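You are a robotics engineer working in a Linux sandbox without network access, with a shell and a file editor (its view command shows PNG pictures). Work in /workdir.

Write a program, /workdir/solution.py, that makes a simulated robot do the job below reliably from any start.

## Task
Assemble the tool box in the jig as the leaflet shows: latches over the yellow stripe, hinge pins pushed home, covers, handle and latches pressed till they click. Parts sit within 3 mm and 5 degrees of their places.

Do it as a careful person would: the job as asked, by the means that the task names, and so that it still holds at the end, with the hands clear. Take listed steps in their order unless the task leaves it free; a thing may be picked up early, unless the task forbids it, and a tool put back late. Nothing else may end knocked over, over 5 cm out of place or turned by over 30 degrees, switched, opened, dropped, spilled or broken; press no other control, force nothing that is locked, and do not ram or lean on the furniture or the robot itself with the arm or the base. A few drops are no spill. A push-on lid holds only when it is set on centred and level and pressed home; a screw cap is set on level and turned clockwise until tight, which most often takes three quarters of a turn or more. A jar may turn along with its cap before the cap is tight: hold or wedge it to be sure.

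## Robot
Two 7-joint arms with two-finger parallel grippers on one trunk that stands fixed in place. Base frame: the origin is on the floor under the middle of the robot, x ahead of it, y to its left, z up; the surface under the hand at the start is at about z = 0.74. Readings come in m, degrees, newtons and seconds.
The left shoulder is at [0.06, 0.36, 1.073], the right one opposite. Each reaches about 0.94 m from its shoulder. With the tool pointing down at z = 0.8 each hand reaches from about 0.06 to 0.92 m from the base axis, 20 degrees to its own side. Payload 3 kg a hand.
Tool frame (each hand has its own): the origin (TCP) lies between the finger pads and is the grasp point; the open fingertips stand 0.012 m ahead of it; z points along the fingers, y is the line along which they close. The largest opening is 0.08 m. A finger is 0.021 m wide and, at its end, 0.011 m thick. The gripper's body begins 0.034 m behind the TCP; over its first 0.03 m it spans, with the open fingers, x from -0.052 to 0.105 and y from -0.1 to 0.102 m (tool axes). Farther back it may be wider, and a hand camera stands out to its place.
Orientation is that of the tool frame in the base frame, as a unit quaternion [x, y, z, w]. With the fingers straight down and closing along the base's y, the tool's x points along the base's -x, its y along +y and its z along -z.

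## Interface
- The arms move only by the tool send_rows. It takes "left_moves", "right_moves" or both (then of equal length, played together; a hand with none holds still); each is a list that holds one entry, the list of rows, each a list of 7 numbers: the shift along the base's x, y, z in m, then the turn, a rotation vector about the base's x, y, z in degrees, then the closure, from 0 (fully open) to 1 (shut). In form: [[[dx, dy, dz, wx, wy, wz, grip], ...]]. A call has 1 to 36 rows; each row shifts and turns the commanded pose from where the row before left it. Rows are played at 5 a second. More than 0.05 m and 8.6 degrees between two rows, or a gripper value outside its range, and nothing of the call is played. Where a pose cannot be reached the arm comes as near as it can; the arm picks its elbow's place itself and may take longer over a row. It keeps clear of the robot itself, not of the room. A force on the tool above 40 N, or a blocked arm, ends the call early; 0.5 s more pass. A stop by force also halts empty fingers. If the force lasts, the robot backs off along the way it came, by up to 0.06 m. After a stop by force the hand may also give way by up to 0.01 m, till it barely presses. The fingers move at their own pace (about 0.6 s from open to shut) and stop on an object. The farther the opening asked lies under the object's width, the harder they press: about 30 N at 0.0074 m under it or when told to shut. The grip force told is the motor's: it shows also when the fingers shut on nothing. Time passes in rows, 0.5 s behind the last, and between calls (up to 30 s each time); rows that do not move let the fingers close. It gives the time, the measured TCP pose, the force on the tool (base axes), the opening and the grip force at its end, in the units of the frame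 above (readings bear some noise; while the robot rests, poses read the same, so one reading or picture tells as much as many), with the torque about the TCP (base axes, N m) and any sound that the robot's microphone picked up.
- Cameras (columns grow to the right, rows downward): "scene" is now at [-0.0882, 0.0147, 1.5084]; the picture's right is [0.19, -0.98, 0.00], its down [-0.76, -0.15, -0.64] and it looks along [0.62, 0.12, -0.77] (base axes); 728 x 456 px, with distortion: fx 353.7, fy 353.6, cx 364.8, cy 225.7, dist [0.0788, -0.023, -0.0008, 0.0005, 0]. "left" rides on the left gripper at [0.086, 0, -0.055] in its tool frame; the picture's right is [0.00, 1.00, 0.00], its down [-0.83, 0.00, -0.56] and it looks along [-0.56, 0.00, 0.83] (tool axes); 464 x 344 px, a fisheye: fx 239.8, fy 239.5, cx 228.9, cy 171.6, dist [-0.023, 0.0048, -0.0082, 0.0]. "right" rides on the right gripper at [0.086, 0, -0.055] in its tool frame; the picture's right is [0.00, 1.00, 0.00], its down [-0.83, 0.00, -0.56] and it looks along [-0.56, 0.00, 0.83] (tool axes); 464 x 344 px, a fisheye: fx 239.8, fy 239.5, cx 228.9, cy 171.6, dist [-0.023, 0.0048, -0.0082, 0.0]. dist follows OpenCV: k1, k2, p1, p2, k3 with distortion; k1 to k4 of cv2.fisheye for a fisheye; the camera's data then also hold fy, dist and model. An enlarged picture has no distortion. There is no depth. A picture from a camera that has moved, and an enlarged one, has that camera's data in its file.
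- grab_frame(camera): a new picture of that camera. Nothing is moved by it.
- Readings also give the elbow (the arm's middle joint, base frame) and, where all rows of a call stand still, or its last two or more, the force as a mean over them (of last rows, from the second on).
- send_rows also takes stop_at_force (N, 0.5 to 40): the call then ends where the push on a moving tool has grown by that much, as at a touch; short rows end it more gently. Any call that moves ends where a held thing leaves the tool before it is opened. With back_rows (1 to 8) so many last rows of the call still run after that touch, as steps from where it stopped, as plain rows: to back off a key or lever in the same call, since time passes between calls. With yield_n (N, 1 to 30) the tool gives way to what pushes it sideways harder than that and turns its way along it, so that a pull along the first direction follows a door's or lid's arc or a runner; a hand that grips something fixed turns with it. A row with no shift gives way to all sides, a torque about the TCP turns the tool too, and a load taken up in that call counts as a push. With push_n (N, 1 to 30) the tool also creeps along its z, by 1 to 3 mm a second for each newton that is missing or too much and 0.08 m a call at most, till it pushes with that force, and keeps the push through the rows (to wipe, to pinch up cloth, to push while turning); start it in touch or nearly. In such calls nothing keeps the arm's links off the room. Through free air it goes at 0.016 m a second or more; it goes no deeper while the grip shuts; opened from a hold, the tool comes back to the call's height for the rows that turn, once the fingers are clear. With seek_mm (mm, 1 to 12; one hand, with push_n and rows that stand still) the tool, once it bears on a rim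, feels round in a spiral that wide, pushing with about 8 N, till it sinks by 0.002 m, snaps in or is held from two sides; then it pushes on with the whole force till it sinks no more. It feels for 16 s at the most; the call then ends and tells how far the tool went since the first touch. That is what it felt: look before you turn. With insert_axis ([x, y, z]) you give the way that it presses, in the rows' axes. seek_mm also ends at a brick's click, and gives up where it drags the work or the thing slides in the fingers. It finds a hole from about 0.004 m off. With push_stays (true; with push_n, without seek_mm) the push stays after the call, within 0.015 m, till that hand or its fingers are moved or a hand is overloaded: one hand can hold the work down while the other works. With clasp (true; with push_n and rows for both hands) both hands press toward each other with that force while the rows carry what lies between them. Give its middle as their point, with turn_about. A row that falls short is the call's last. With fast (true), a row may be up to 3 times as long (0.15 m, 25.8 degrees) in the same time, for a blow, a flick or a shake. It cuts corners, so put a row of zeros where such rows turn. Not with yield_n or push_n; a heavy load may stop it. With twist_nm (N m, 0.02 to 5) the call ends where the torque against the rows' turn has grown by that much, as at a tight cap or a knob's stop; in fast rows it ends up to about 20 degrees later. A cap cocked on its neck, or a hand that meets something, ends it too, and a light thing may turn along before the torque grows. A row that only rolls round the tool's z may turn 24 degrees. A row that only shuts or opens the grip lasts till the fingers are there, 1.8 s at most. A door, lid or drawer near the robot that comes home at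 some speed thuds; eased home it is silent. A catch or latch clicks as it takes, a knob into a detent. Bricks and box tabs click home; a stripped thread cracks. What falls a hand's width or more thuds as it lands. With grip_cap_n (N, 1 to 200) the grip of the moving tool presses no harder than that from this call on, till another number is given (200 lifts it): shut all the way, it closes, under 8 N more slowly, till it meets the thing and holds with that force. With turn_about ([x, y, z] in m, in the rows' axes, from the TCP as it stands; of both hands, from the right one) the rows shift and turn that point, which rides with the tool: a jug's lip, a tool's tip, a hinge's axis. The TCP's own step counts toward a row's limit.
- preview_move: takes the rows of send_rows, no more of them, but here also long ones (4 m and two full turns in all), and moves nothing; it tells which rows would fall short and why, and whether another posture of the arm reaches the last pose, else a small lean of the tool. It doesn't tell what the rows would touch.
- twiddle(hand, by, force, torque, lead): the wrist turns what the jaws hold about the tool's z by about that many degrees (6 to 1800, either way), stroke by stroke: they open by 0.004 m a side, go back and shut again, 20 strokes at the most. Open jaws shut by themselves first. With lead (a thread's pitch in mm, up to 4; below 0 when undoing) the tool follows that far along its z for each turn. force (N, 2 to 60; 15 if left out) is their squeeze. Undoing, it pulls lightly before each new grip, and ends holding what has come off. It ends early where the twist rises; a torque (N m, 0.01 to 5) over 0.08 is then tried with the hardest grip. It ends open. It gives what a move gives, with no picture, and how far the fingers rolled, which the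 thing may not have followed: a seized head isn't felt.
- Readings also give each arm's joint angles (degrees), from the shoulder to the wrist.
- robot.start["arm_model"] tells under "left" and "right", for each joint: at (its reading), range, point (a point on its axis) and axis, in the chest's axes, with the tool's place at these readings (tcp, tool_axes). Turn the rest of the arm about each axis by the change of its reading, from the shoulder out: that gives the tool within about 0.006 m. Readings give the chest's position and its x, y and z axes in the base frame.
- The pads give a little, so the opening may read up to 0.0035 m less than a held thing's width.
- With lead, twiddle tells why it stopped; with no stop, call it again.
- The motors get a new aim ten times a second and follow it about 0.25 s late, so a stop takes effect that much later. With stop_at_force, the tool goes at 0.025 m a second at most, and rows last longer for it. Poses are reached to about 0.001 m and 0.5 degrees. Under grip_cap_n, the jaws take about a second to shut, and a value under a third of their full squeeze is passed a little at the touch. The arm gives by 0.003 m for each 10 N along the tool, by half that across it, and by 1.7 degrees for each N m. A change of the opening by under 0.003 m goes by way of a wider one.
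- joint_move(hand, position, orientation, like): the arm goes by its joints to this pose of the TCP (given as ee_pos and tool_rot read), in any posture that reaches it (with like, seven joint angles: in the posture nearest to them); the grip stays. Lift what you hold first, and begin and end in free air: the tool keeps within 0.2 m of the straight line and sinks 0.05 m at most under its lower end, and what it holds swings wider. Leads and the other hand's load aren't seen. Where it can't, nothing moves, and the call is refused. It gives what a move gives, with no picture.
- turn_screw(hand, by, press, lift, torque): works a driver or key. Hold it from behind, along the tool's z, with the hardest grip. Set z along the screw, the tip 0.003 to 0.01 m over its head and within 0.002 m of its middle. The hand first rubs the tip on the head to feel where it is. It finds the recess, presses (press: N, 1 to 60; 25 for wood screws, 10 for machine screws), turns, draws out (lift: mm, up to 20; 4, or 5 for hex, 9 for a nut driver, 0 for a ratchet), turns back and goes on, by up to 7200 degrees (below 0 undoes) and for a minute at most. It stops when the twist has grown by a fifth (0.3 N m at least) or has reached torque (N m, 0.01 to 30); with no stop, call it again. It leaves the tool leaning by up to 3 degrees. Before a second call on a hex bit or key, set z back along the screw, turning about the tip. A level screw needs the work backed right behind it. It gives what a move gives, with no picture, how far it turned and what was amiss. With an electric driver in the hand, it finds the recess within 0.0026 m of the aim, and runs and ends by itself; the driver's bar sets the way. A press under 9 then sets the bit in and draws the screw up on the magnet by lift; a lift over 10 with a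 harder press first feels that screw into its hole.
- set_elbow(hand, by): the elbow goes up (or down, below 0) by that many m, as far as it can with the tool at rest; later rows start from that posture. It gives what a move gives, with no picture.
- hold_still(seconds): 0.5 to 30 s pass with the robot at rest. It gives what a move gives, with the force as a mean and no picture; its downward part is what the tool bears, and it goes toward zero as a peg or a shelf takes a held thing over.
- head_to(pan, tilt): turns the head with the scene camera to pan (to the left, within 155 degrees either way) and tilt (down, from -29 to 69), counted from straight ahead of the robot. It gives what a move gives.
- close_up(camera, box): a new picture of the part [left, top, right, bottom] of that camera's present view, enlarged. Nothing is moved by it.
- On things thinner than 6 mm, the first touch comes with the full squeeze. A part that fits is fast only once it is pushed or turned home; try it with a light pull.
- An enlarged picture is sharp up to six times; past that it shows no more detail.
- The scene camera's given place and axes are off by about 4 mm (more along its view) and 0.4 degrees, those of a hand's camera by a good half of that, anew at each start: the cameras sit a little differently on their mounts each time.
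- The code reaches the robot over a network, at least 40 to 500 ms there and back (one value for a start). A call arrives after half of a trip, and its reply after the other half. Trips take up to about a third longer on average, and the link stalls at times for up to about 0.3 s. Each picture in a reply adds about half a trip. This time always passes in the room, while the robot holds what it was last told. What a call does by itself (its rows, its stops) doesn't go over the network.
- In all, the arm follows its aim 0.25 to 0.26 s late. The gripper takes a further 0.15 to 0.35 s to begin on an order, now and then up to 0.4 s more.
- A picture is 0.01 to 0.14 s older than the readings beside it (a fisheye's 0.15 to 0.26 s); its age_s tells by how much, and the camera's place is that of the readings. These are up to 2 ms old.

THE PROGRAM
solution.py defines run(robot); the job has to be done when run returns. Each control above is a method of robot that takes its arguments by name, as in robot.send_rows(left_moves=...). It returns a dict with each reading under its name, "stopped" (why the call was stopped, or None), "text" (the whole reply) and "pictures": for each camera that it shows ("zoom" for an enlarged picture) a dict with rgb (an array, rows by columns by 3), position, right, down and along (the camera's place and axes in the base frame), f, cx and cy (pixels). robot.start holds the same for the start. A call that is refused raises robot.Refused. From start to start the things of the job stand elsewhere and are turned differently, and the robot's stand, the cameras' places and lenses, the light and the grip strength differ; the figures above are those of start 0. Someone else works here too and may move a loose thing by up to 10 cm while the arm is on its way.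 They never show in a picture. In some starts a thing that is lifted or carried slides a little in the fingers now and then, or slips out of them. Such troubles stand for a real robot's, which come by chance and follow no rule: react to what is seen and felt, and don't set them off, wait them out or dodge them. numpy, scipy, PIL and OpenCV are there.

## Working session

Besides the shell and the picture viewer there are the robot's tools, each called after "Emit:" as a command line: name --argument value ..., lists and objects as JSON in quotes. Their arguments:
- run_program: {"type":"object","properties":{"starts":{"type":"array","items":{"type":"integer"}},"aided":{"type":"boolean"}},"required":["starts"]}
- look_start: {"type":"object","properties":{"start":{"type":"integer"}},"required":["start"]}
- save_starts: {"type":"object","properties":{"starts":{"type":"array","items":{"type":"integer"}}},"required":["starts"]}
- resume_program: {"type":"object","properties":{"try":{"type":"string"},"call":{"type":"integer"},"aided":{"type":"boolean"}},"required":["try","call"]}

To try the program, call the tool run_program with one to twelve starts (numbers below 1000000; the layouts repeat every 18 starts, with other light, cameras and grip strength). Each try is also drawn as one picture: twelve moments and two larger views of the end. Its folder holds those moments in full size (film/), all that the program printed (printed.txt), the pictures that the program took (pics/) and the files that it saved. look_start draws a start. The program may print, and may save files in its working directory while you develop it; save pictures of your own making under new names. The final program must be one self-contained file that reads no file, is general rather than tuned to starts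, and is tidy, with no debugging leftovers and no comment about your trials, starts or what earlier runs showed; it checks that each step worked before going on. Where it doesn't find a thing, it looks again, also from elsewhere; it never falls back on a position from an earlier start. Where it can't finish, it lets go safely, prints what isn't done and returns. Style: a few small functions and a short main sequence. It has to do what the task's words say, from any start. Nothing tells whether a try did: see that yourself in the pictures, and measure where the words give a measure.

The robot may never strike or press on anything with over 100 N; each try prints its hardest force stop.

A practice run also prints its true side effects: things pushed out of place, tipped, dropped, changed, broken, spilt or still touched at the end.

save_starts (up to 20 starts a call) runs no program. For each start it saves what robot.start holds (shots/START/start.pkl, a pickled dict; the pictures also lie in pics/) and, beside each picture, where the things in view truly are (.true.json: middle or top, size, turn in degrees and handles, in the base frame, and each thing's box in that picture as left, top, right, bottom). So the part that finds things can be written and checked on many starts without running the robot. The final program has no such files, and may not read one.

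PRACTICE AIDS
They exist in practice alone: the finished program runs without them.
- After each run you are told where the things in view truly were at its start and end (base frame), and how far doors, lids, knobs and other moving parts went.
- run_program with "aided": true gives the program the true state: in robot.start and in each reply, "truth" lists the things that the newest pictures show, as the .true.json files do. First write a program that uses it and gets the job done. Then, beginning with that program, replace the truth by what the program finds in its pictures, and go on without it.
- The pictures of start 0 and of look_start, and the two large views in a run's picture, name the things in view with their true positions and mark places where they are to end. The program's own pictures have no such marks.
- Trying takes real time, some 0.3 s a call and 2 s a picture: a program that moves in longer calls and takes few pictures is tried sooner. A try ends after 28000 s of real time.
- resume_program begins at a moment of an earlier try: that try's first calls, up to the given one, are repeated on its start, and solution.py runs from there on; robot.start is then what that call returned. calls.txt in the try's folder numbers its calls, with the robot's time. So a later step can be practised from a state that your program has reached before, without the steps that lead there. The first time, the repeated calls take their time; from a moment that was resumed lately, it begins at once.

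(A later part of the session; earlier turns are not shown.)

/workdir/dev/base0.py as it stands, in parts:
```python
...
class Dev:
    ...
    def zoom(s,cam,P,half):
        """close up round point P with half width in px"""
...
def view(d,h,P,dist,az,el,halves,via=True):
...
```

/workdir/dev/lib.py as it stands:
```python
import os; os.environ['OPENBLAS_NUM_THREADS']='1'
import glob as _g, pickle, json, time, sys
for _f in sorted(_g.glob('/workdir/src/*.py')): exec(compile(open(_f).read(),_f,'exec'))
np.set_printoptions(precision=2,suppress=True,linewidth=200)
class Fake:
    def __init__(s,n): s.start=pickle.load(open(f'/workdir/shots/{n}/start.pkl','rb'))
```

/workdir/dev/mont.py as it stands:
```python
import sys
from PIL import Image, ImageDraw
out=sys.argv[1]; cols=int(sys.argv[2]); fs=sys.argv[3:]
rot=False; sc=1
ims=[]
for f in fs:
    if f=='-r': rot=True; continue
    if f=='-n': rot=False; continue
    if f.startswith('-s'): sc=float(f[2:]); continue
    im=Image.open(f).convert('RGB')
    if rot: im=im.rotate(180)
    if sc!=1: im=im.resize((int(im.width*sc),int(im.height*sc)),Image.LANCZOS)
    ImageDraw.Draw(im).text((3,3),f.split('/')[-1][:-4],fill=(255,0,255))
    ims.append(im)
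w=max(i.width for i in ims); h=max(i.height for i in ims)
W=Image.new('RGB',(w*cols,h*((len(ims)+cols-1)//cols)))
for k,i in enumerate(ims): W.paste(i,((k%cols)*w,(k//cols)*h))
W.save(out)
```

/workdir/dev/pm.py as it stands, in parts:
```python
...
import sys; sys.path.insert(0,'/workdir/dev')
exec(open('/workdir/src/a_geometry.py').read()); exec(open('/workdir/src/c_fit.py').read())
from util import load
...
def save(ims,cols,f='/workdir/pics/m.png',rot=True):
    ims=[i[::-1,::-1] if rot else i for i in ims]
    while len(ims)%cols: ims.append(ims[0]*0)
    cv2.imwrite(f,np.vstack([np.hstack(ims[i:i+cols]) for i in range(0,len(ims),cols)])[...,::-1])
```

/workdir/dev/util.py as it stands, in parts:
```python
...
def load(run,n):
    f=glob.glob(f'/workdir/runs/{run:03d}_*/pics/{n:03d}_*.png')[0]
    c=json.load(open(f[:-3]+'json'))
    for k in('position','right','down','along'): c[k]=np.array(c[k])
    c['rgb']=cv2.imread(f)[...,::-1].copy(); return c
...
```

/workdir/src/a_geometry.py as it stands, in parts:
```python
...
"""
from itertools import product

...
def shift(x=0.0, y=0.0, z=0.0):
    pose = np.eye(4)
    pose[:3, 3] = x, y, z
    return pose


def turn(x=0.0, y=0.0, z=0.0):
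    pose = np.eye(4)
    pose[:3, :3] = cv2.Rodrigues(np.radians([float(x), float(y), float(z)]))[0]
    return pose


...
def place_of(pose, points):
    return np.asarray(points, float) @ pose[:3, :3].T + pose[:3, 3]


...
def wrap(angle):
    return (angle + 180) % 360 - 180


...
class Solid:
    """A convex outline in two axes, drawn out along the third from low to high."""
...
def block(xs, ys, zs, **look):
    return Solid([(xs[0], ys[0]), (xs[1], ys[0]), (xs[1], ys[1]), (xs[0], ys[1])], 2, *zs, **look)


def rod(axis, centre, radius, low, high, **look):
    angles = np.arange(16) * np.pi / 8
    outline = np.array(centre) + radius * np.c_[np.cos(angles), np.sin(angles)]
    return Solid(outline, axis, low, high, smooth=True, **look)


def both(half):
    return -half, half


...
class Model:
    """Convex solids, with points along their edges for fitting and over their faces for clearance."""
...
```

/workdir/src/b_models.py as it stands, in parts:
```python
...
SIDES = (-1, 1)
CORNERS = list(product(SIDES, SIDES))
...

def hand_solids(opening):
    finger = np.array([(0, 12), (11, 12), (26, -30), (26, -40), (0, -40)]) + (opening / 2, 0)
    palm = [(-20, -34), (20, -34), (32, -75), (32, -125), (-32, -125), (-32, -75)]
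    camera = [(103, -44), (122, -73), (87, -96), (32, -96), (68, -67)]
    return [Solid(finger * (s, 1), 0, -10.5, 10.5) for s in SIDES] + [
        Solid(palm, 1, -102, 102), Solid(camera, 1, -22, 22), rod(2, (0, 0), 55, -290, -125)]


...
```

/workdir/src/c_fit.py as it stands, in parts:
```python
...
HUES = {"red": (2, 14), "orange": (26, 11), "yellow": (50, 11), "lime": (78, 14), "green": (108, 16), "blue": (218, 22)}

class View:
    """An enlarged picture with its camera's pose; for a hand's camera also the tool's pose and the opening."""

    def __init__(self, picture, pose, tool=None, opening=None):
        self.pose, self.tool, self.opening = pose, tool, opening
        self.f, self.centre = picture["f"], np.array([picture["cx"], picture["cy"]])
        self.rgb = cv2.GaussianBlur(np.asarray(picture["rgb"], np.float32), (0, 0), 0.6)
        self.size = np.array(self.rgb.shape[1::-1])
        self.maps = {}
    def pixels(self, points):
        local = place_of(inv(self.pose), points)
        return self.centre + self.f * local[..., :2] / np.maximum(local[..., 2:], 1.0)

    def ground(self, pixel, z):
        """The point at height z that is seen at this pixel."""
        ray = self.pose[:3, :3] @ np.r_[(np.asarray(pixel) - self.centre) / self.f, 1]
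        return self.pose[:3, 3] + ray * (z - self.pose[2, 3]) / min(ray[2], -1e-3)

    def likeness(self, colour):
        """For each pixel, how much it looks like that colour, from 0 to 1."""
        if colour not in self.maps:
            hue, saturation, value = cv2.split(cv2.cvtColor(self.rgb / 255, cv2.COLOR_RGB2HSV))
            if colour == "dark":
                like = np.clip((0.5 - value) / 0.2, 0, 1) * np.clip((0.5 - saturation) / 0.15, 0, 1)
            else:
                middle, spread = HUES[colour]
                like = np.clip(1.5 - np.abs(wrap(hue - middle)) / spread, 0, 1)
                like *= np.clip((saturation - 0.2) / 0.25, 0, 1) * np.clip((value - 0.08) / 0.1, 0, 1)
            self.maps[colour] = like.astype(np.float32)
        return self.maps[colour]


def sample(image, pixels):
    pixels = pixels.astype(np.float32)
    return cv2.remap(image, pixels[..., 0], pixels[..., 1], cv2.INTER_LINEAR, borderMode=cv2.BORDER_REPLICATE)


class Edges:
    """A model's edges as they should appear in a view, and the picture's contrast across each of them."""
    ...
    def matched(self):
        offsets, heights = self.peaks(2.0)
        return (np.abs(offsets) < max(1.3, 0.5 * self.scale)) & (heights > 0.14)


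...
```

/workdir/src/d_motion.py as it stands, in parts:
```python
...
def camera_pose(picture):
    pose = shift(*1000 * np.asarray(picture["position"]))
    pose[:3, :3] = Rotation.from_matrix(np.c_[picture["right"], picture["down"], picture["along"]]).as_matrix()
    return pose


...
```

View /workdir/pics/m.png

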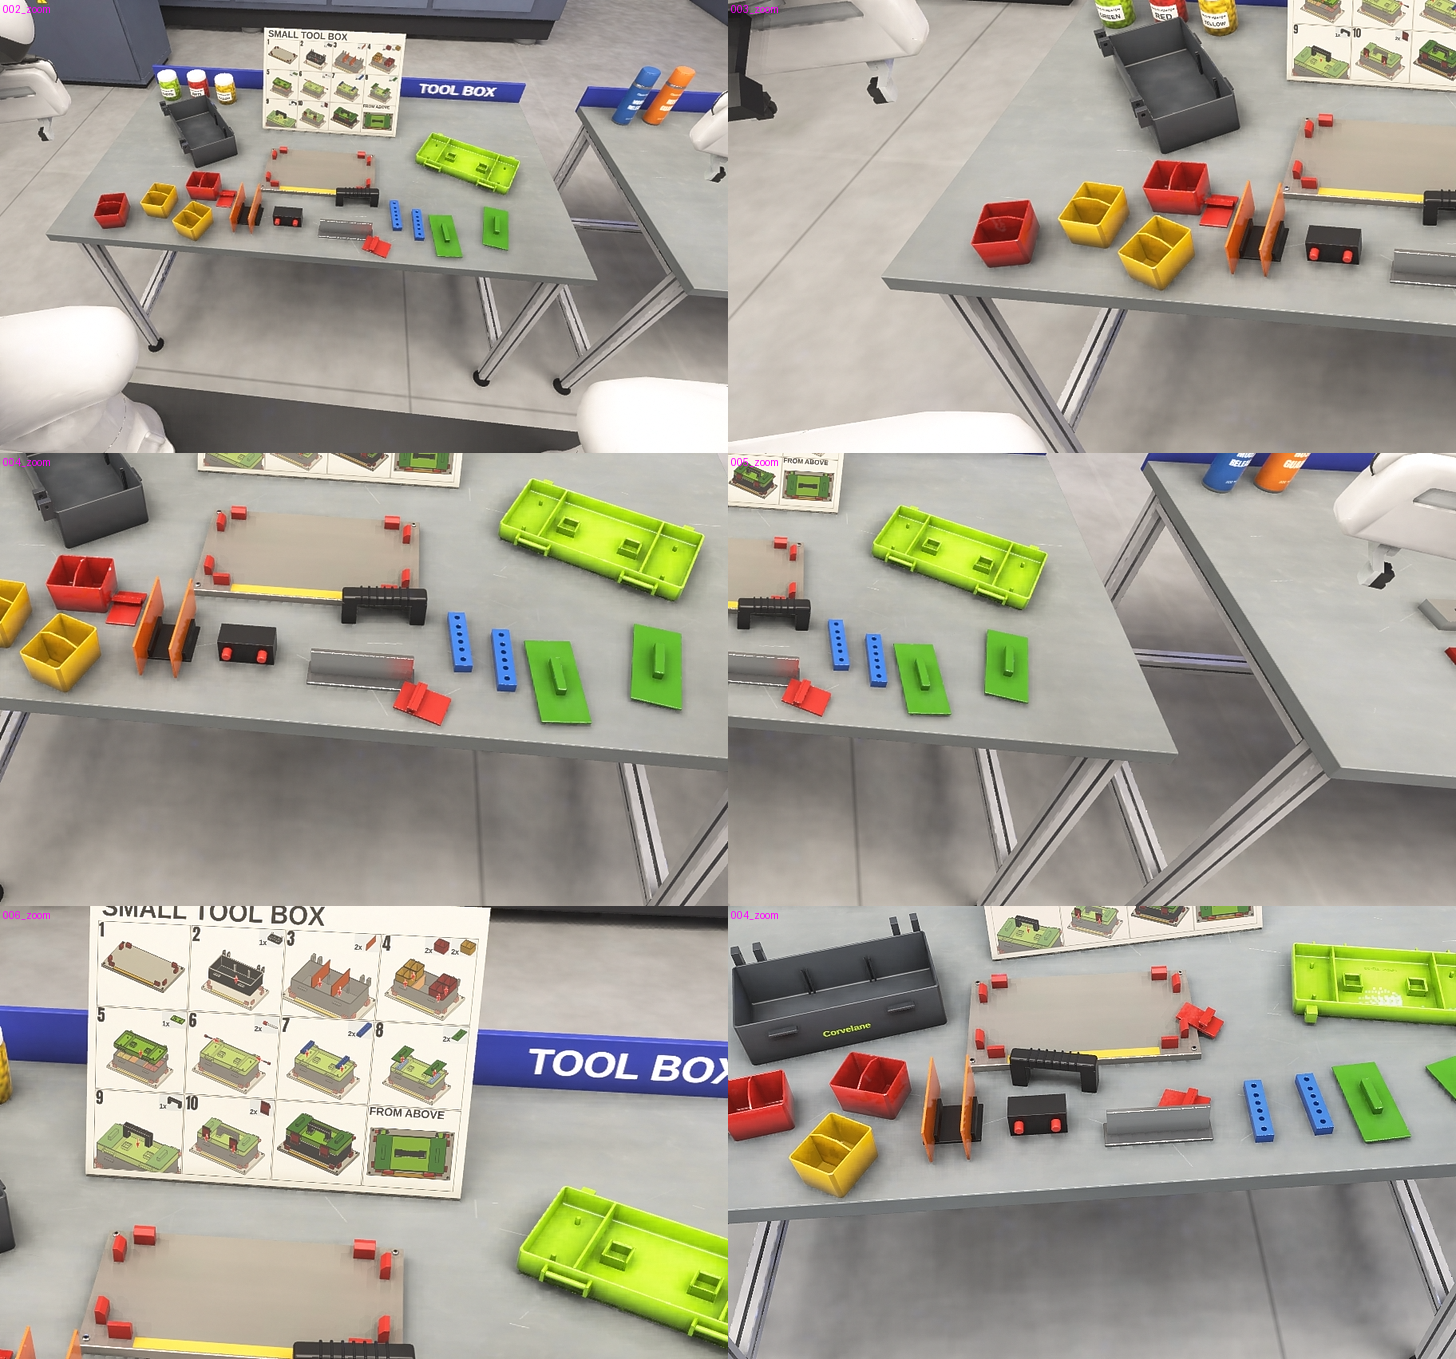

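```bash
cd /workdir; for s in 0 1 2 3 4 5 6 7 8; do echo $s $(ls runs/009_start$s/pics | grep zoom.png) ; done; ls runs/009_start0 runs/009_start0/pics; cat runs/009_start0/calls.txt; cat runs/009_start0/printed.txt; df -h /workdir | tail -1
```

```text
0 002_zoom.png 003_zoom.png 004_zoom.png 005_zoom.png 007_zoom.png
1 002_zoom.png 003_zoom.png 004_zoom.png 005_zoom.png 006_zoom.png
2 002_zoom.png 003_zoom.png 004_zoom.png 005_zoom.png 006_zoom.png
3 002_zoom.png 003_zoom.png 004_zoom.png 006_zoom.png 007_zoom.png
4 002_zoom.png 003_zoom.png 004_zoom.png 005_zoom.png 006_zoom.png
5 002_zoom.png 003_zoom.png 004_zoom.png 005_zoom.png 006_zoom.png
6 002_zoom.png 003_zoom.png 004_zoom.png 005_zoom.png 006_zoom.png
7 002_zoom.png 003_zoom.png 004_zoom.png 005_zoom.png 007_zoom.png
8 002_zoom.png 003_zoom.png 004_zoom.png 005_zoom.png 006_zoom.png
runs/009_start0:
calls.txt
film
film.png
log.txt
pics
printed.txt
solution.py

runs/009_start0/pics:
000_left.json
000_left.png
000_right.json
000_right.png
000_scene.json
000_scene.png
002_zoom.json
002_zoom.png
003_zoom.json
003_zoom.png
004_zoom.json
004_zoom.png
005_zoom.json
005_zoom.png
007_zoom.json
007_zoom.png
1 3.0 s send_rows
2 3.4 s close_up
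3 4.0 s close_up
4 4.6 s close_up
5 5.2 s close_up
6 5.8 s close_up
/dev/vda        252G  1.6G   80G   2% /
```

```bash
cd /workdir; python - <<'EOF'
from PIL import Image
import glob
ims=[Image.open(sorted(glob.glob(f'/workdir/runs/009_start{s}/pics/*zoom.png'))[-1]).convert('RGB').resize((485,302)) for s in range(9)]
W=Image.new('RGB',(485*3,302*3))
for k,i in enumerate(ims): W.paste(i,((k%3)*485,(k//3)*302))
W.save('/workdir/pics/m.png')
EOF
```

```text
(no output)
```

View /workdir/pics/m.png

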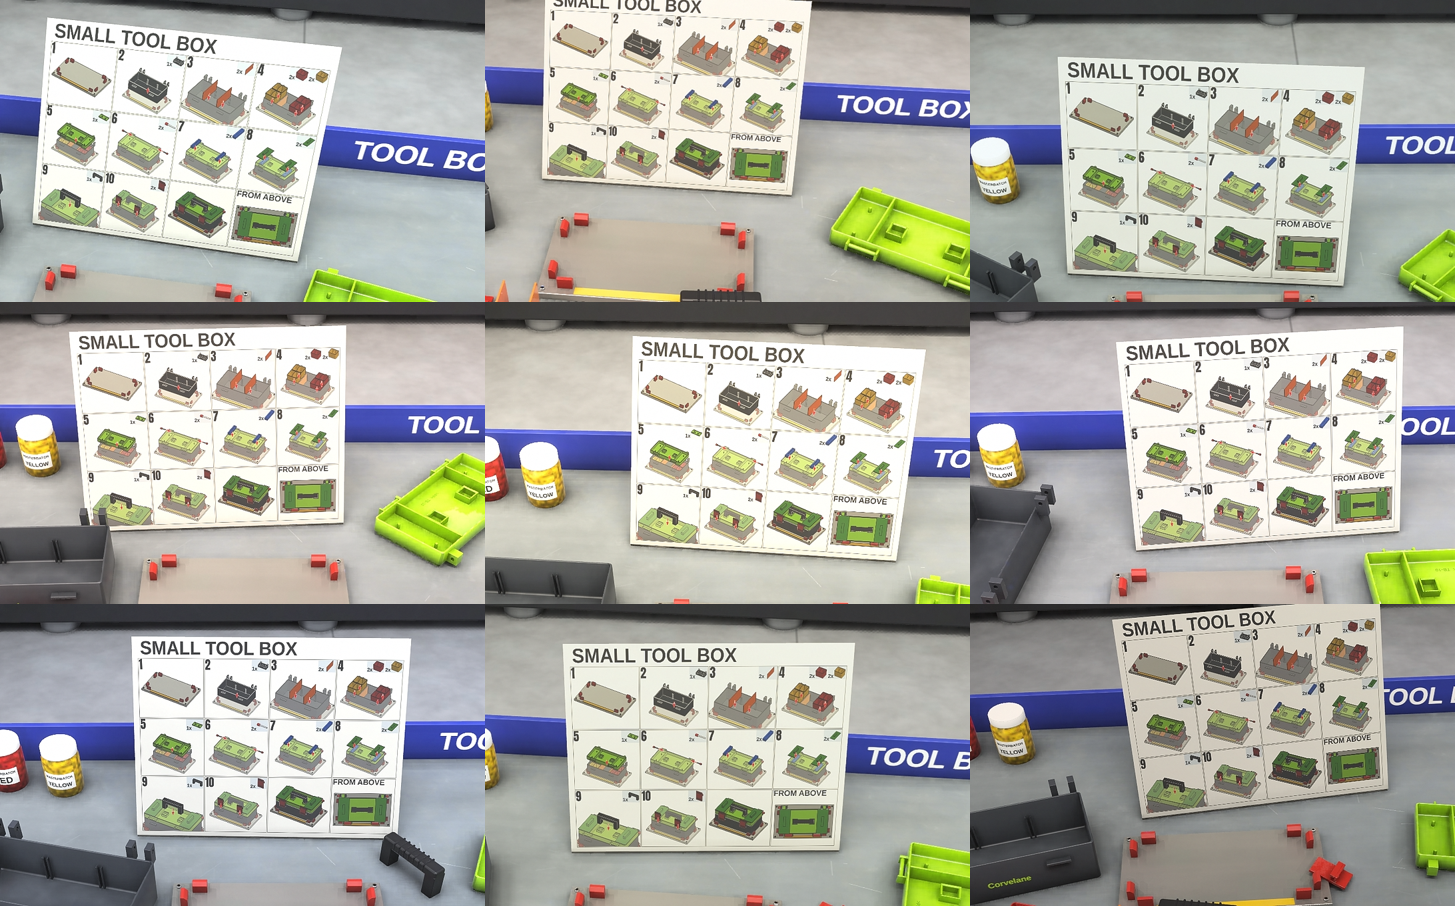

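```bash
cd /workdir; cat >> dev/lib.py <<'EOF'
def pic(f):
    c=json.load(open(f[:-3]+'json')); c['rgb']=cv2.imread(f)[...,::-1].copy(); return c
def zooms(d): return [pic(f) for f in sorted(_g.glob(f'/workdir/runs/{d}/pics/*zoom.png'))]
def truth(n):
    out={}
    for c in ('scene','left','right'):
        for t in json.load(open(f'/workdir/shots/{n%18}/pics/000_{c}.true.json'))['things']: out[t['name'],tuple(t['centre'])]=t
    return list(out.values())
def draw(v,items,others=(),im=None):
    im=np.clip(v.rgb,0,255).astype('u1').copy() if im is None else im
    for m,T in items:
        e=Edges(v,m,T,[o for o in others if o[1] is not T]+list(hand_in(v)),2)
        if not len(e.kind): continue
        for p,k,o in zip(e.pixels,e.kind,e.matched()):
            cv2.circle(im,tuple(np.rint(p*16).astype(int)),12,((0,255,255) if k==2 else (0,0,255)) if o else (255,0,255),-1,cv2.LINE_AA,4)
    return im
def save(ims,cols,f='/workdir/pics/m.png',rot=False):
    ims=[i[::-1,::-1] if rot else i for i in ims]
    while len(ims)%cols: ims.append(ims[0]*0)
    cv2.imwrite(f,np.vstack([np.hstack(ims[i:i+cols]) for i in range(0,len(ims),cols)])[...,::-1])
if 'hand_in' not in globals():
    def hand_in(v): return []
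EOF
python - <<'EOF'
exec(open('/workdir/dev/lib.py').read())
from scipy.optimize import least_squares
C={0:[(33,224),(298,261),(342,47),(48,18)],2:[(1067-970,274),(1344-970,286),(1364-970,67),(1058-970,57)],4:[(631-485,545-302),(896-485,561-302),(926-485,349-302),(633-485,336-302)],5:[(1136-970,550-302),(1398-970,532-302),(1403-970,327-302),(1116-970,342-302)],6:[(137,835-604),(398,837-604),(411,639-604),(132,637-604)],7:[(571-485,851-604),(841-485,852-604),(855-485,643-604),(563-485,644-604)]}
J={0:(615,100),2:(615,0),4:(615,-50),5:(665,0),6:(665,-50),7:(615,50)}
for s,c in C.items():
    p=zooms(f'009_start{s}')[-1]; v=View(p,camera_pose(p)); c=np.array(c)*1.5
    def f(q):
        T=shift(q[0],q[1],742)@turn(z=q[2]-90)@turn(x=-q[3])
        return (v.pixels(place_of(T,[(-q[4],0,0),(q[4],0,0),(q[4],0,q[5]),(-q[4],0,q[5])]))-c).ravel()
    r=least_squares(f,[800,0,0,20,190,280]); print(s,r.x-np.r_[J[s],0,0,0,0],r.cost)
for s in (0,1,2,8):
    p=zooms(f'009_start{s}')[0]; v=View(p,camera_pose(p))
    hsv=cv2.cvtColor(v.rgb/255,cv2.COLOR_RGB2HSV); print(s,np.percentile(hsv[...,2],[5,25,50,75,95]))
EOF
```

```text
0 [192.49 -16.72  -1.05  30.01 210.38 302.16] 0.16380178813291163
2 [129.57  16.01  -4.1   31.62 212.54 303.56] 0.1731094926556263
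4 [200.06  -9.35  -3.65  29.85 207.81 299.07] 0.04967568720815138
5 [174.65 -83.12   5.43  29.23 209.94 301.33] 0.37004978151646817
6 [195.24  10.64  -0.5   31.74 208.15 295.25] 0.3357665317679345
7 [200.67 -33.09   5.53  32.36 212.39 302.64] 1.8114541973338367
0 [0.32 0.55 0.76 0.84 1.  ]
1 [0.29 0.48 0.67 0.74 0.98]
2 [0.24 0.44 0.62 0.69 0.93]
8 [0.24 0.41 0.59 0.65 0.92]
```

```bash
cd /workdir; python - <<'EOF'
exec(open('/workdir/dev/lib.py').read())
ims=[]
for run,n in (('004_start0',None),('005_start0',None)):
    fs=sorted(_g.glob(f'runs/{run}/pics/*zoom.png')); print(run,[f[-12:-9] for f in fs])
EOF
python dev/mont.py pics/m.png 7 -r -s0.45 runs/005_start0/pics/*zoom.png
```

```text
004_start0 ['006', '012', '018', '024', '030', '036', '042', '047', '053', '059', '065', '071', '077', '082', '088', '094', '100', '106', '112']
005_start0 ['006', '011', '016', '022', '027', '033', '038', '043', '049', '055', '060', '065', '071', '077', '083', '088', '093', '098', '104', '106', '110', '111', '114', '118']
```

View /workdir/pics/m.png

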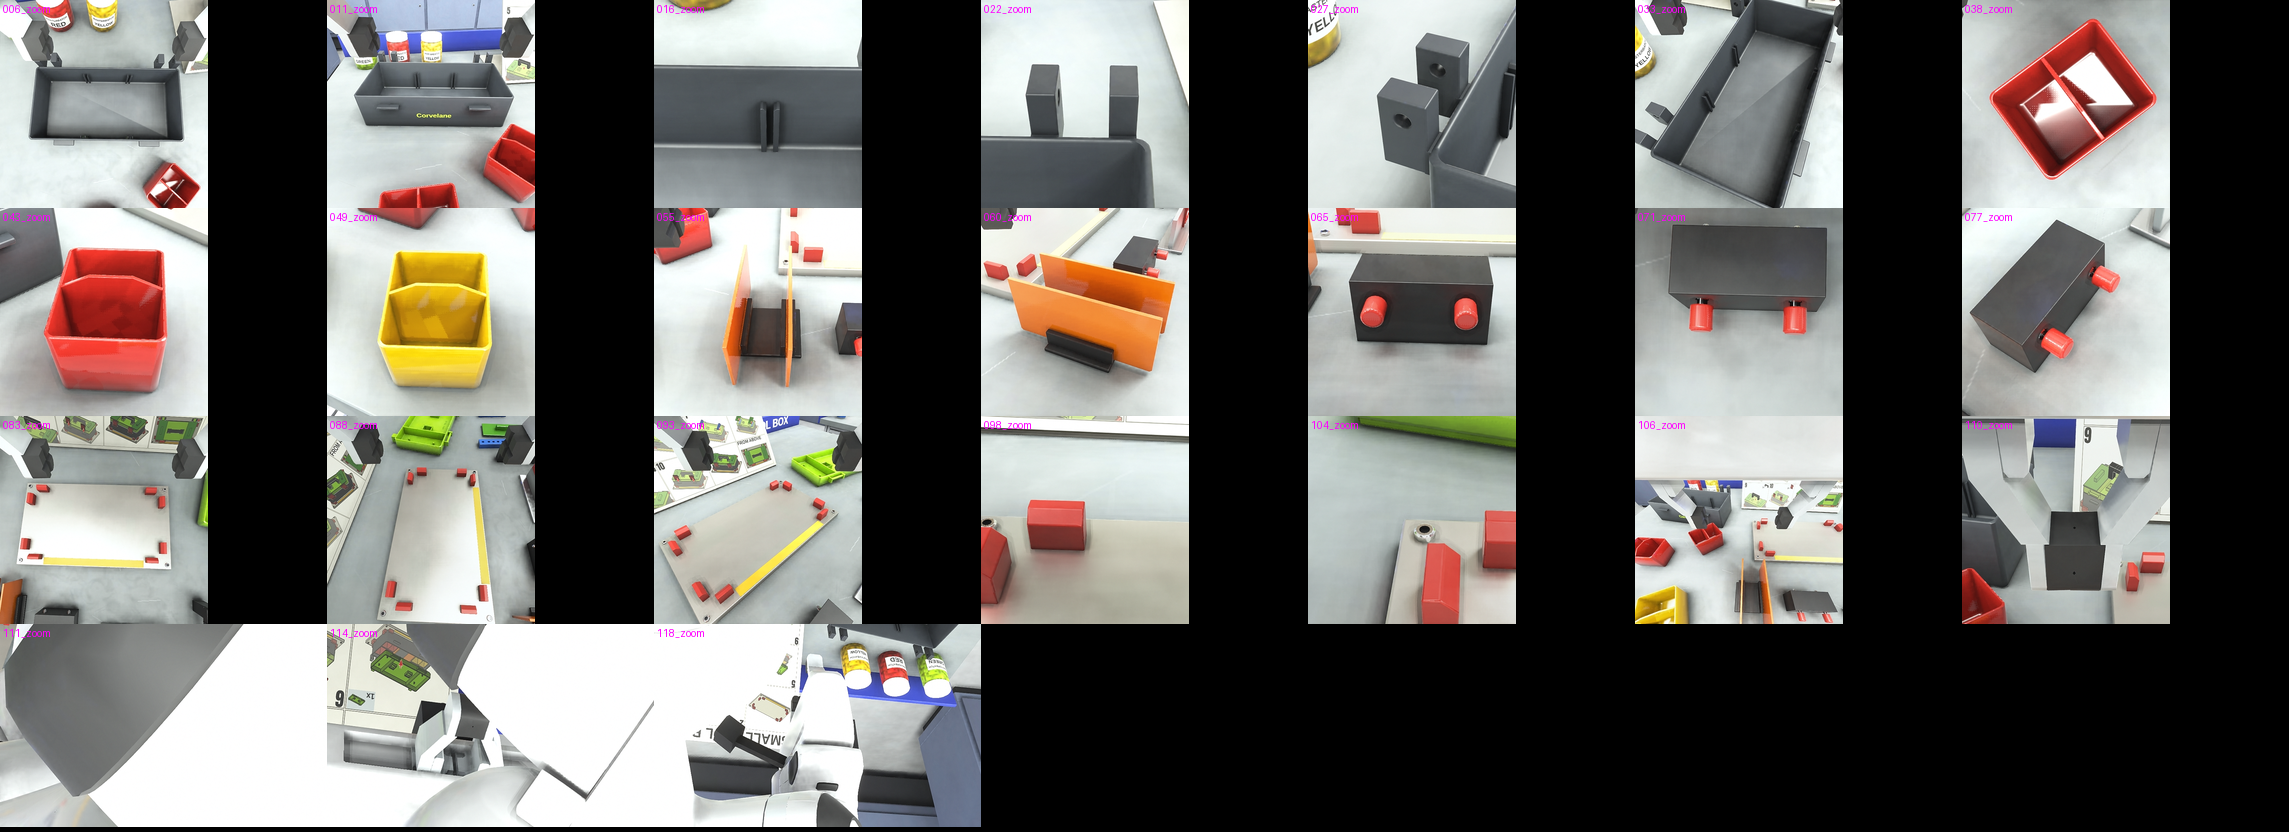

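```bash
cd /workdir; cat >> src/b_models.py <<'EOF'
PIN_BLOCK = Model([block(both(35), both(16), (0, 37))], "dark")
RACK = Model([block(both(31), both(30), (0, 4))]
             + [block((s * 22 + t * 1.8, s * 22 + t * 6), both(30), (4, 18)) for s, t in CORNERS], "dark")
RAIL = Model([block(both(64.6), both(17), (0, 5), bevel=0.6), block(both(62.5), both(2.5), (5, 45), bevel=0.6)], "grey")
LEAFLET = Model([Solid([(0, 0), (148.5, 257), (152, 255), (4, 0)], 0, -210, 210)], "pale", 12)
EOF
python - <<'EOF'
import re
s=open('/workdir/src/c_fit.py').read()
old=s[s.index("            hue, saturation, value = cv2.split"):s.index("            self.maps[colour] =")]
new='''            hue, saturation, value = cv2.split(cv2.cvtColor(self.rgb / 255, cv2.COLOR_RGB2HSV))
            plain = ramp(saturation, 0.5, 0.35)
            table = np.percentile(value, 70)
            if colour == "dark":
                like = plain * ramp(value, 0.7 * table, 0.5 * table)
            elif colour == "pale":
                like = plain * ramp(value, 0.75 * table + 0.25, 0.5 * table + 0.5)
            elif colour == "grey":
                around = cv2.medianBlur(np.uint8(255 * value), 71) / 255
                like = ramp(np.abs(value - around) / table, 0.03, 0.1) * ramp(value, 0.3 * table, 0.5 * table)
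            else:
                middle, spread = HUES[colour]
                like = ramp(np.abs(wrap(hue - middle)), 1.5 * spread, 0.5 * spread)
                like *= ramp(saturation, 0.2, 0.45) * ramp(value, 0.08, 0.18)
'''
s=s.replace(old,new)
s=s.replace('''class View:''','''def ramp(values, none, full):
    return np.clip((values - none) / (full - none), 0, 1)


class View:''')
s=s.replace('''def sample(image, pixels):''','''def hand_in(view):
    """The fingers that hide a part of a hand camera's view."""
    return [] if view.tool is None else [(hand_model(round(view.opening)), view.tool)]


def sample(image, pixels):''')
open('/workdir/src/c_fit.py','w').write(s)
s=open('/workdir/src/b_models.py').read()
s=s.replace("def hand_solids(opening):","@lru_cache(maxsize=None)\ndef hand_model(opening):")
s=s.replace('''    return [Solid(finger * (s, 1), 0, -10.5, 10.5) for s in SIDES] + [
        Solid(palm, 1, -102, 102), Solid(camera, 1, -22, 22), rod(2, (0, 0), 55, -290, -125)]''','''    return Model([Solid(finger * (s, 1), 0, -10.5, 10.5) for s in SIDES] + [
        Solid(palm, 1, -102, 102), Solid(camera, 1, -22, 22), rod(2, (0, 0), 55, -290, -125)], step=5)''')
s=s.replace("camera = [(103, -44), (122, -73), (87, -96), (32, -96), (68, -67)]","camera = [(103, -44), (122, -73), (87, -96), (32, -96), (68, -67.5)]")
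open('/workdir/src/b_models.py','w').write(s)
s=open('/workdir/src/a_geometry.py').read()
s=s.replace("from itertools import product","from functools import lru_cache\nfrom itertools import product")
open('/workdir/src/a_geometry.py','w').write(s)
EOF
cat > src/e_find.py <<'EOF'


# ---------------------------------------------------------------- finding things

ON_TABLE = (3, 3, 0.3, 0.2, 0.2, 4)


def silhouette(view, placed, corner=(0, 0), size=None):
    """The pixels that these models, each at its pose, cover in a window of the view."""
    mask = np.zeros((view.size if size is None else size)[::-1], np.uint8)
    for model, pose in placed:
        for solid in model.solids:
            pixels = np.clip(view.pixels(place_of(pose, solid.corners)) - corner, -4000, 4000)
            cv2.fillConvexPoly(mask, cv2.convexHull(np.rint(4 * pixels).astype(np.int32)), 1, shift=2)
    return mask


def grown(mask, by):
    return cv2.dilate(mask, cv2.getStructuringElement(cv2.MORPH_ELLIPSE, (2 * by + 1, 2 * by + 1)))


def upright_frame(model, pose):
    """A frame along the base's axes in the middle of the model."""
    return shift(*place_of(pose, model.middle))


def slide(view, model, pose, inside, outside, reach):
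    """Slides the model's silhouette over the picture; gives the best score and the pose for it."""
    pixels, middle = view.pixels(place_of(pose, model.corners)), place_of(pose, model.middle)
    corner = np.floor(pixels.min(0)).astype(int) - 5
    size = np.minimum(np.ceil(pixels.max(0)).astype(int) + 6 - corner, view.size)
    mask = silhouette(view, [(model, pose)], corner, size)
    move = np.float32([[1, 0, reach - corner[0]], [0, 1, reach - corner[1]]])
    scores = sum(cv2.matchTemplate(cv2.warpAffine(image, move, size + 2 * reach), np.float32(shape), cv2.TM_CCORR)
                 for image, shape in ((inside, mask), (outside, grown(mask, 4) - grown(mask, 1))))
    _, best, _, at = cv2.minMaxLoc(scores)
    return best / max(mask.sum(), 1), shift(*view.ground(view.pixels(middle) + at - reach, middle[2]) - middle) @ pose


def guesses(view, model, rests, known, allowed):
    """Poses, the best first, at which the model covers a patch of its colour that no known thing explains."""
    like = view.likeness(model.colour)
    own = grown(silhouette(view, [(m, p) for m, p in known if model.colour in (m.colour, "grey")]), 2)
    hidden = silhouette(view, [(m, p) for m, p in known + hand_in(view) if m.colour])
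    outside = -like * (1 - own)
    inside = np.where(hidden | own, -outside, 2 * like - 1)
    patches = cv2.morphologyEx(np.uint8(outside < -0.5), cv2.MORPH_CLOSE, np.ones((5, 5), np.uint8))
    _, _, stats, centres = cv2.connectedComponentsWithStats(patches)
    found = []
    for (_, _, width, height, area), centre in zip(stats[1:], centres[1:]):
        for rest in rests:
            middle = place_of(rest, model.middle)
            spot = view.ground(centre, middle[2])
            pose = shift(*spot - middle) @ rest
            size = np.ptp(view.pixels(place_of(pose, model.corners)), axis=0)
            if allowed(spot) and area > 0.02 * size.prod() and 0.25 < max(width, height) / size.max() < 4:
                reach = int(0.5 * np.abs(size - (width, height)).max()) + 6
                found.append(slide(view, model, pose, inside, outside, reach))
    return sorted(found, key=lambda guess: -guess[0])
EOF
cat > /tmp/t.py <<'EOF'
exec(open('/workdir/dev/lib.py').read())
ims=[]
for s in (1,0,8):
    p=zooms(f'009_start{s}')[0]; v=View(p,camera_pose(p))
    ims+=[np.uint8(np.dstack([v.likeness('dark'),v.likeness('pale'),v.likeness('grey')])*255)]
    p=zooms(f'009_start{s}')[2]; v=View(p,camera_pose(p))
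    ims+=[np.uint8(np.dstack([v.likeness('dark'),v.likeness('pale'),v.likeness('grey')])*255)]
save(ims,2)
EOF
python /tmp/t.py
```

```text
(no output)
```

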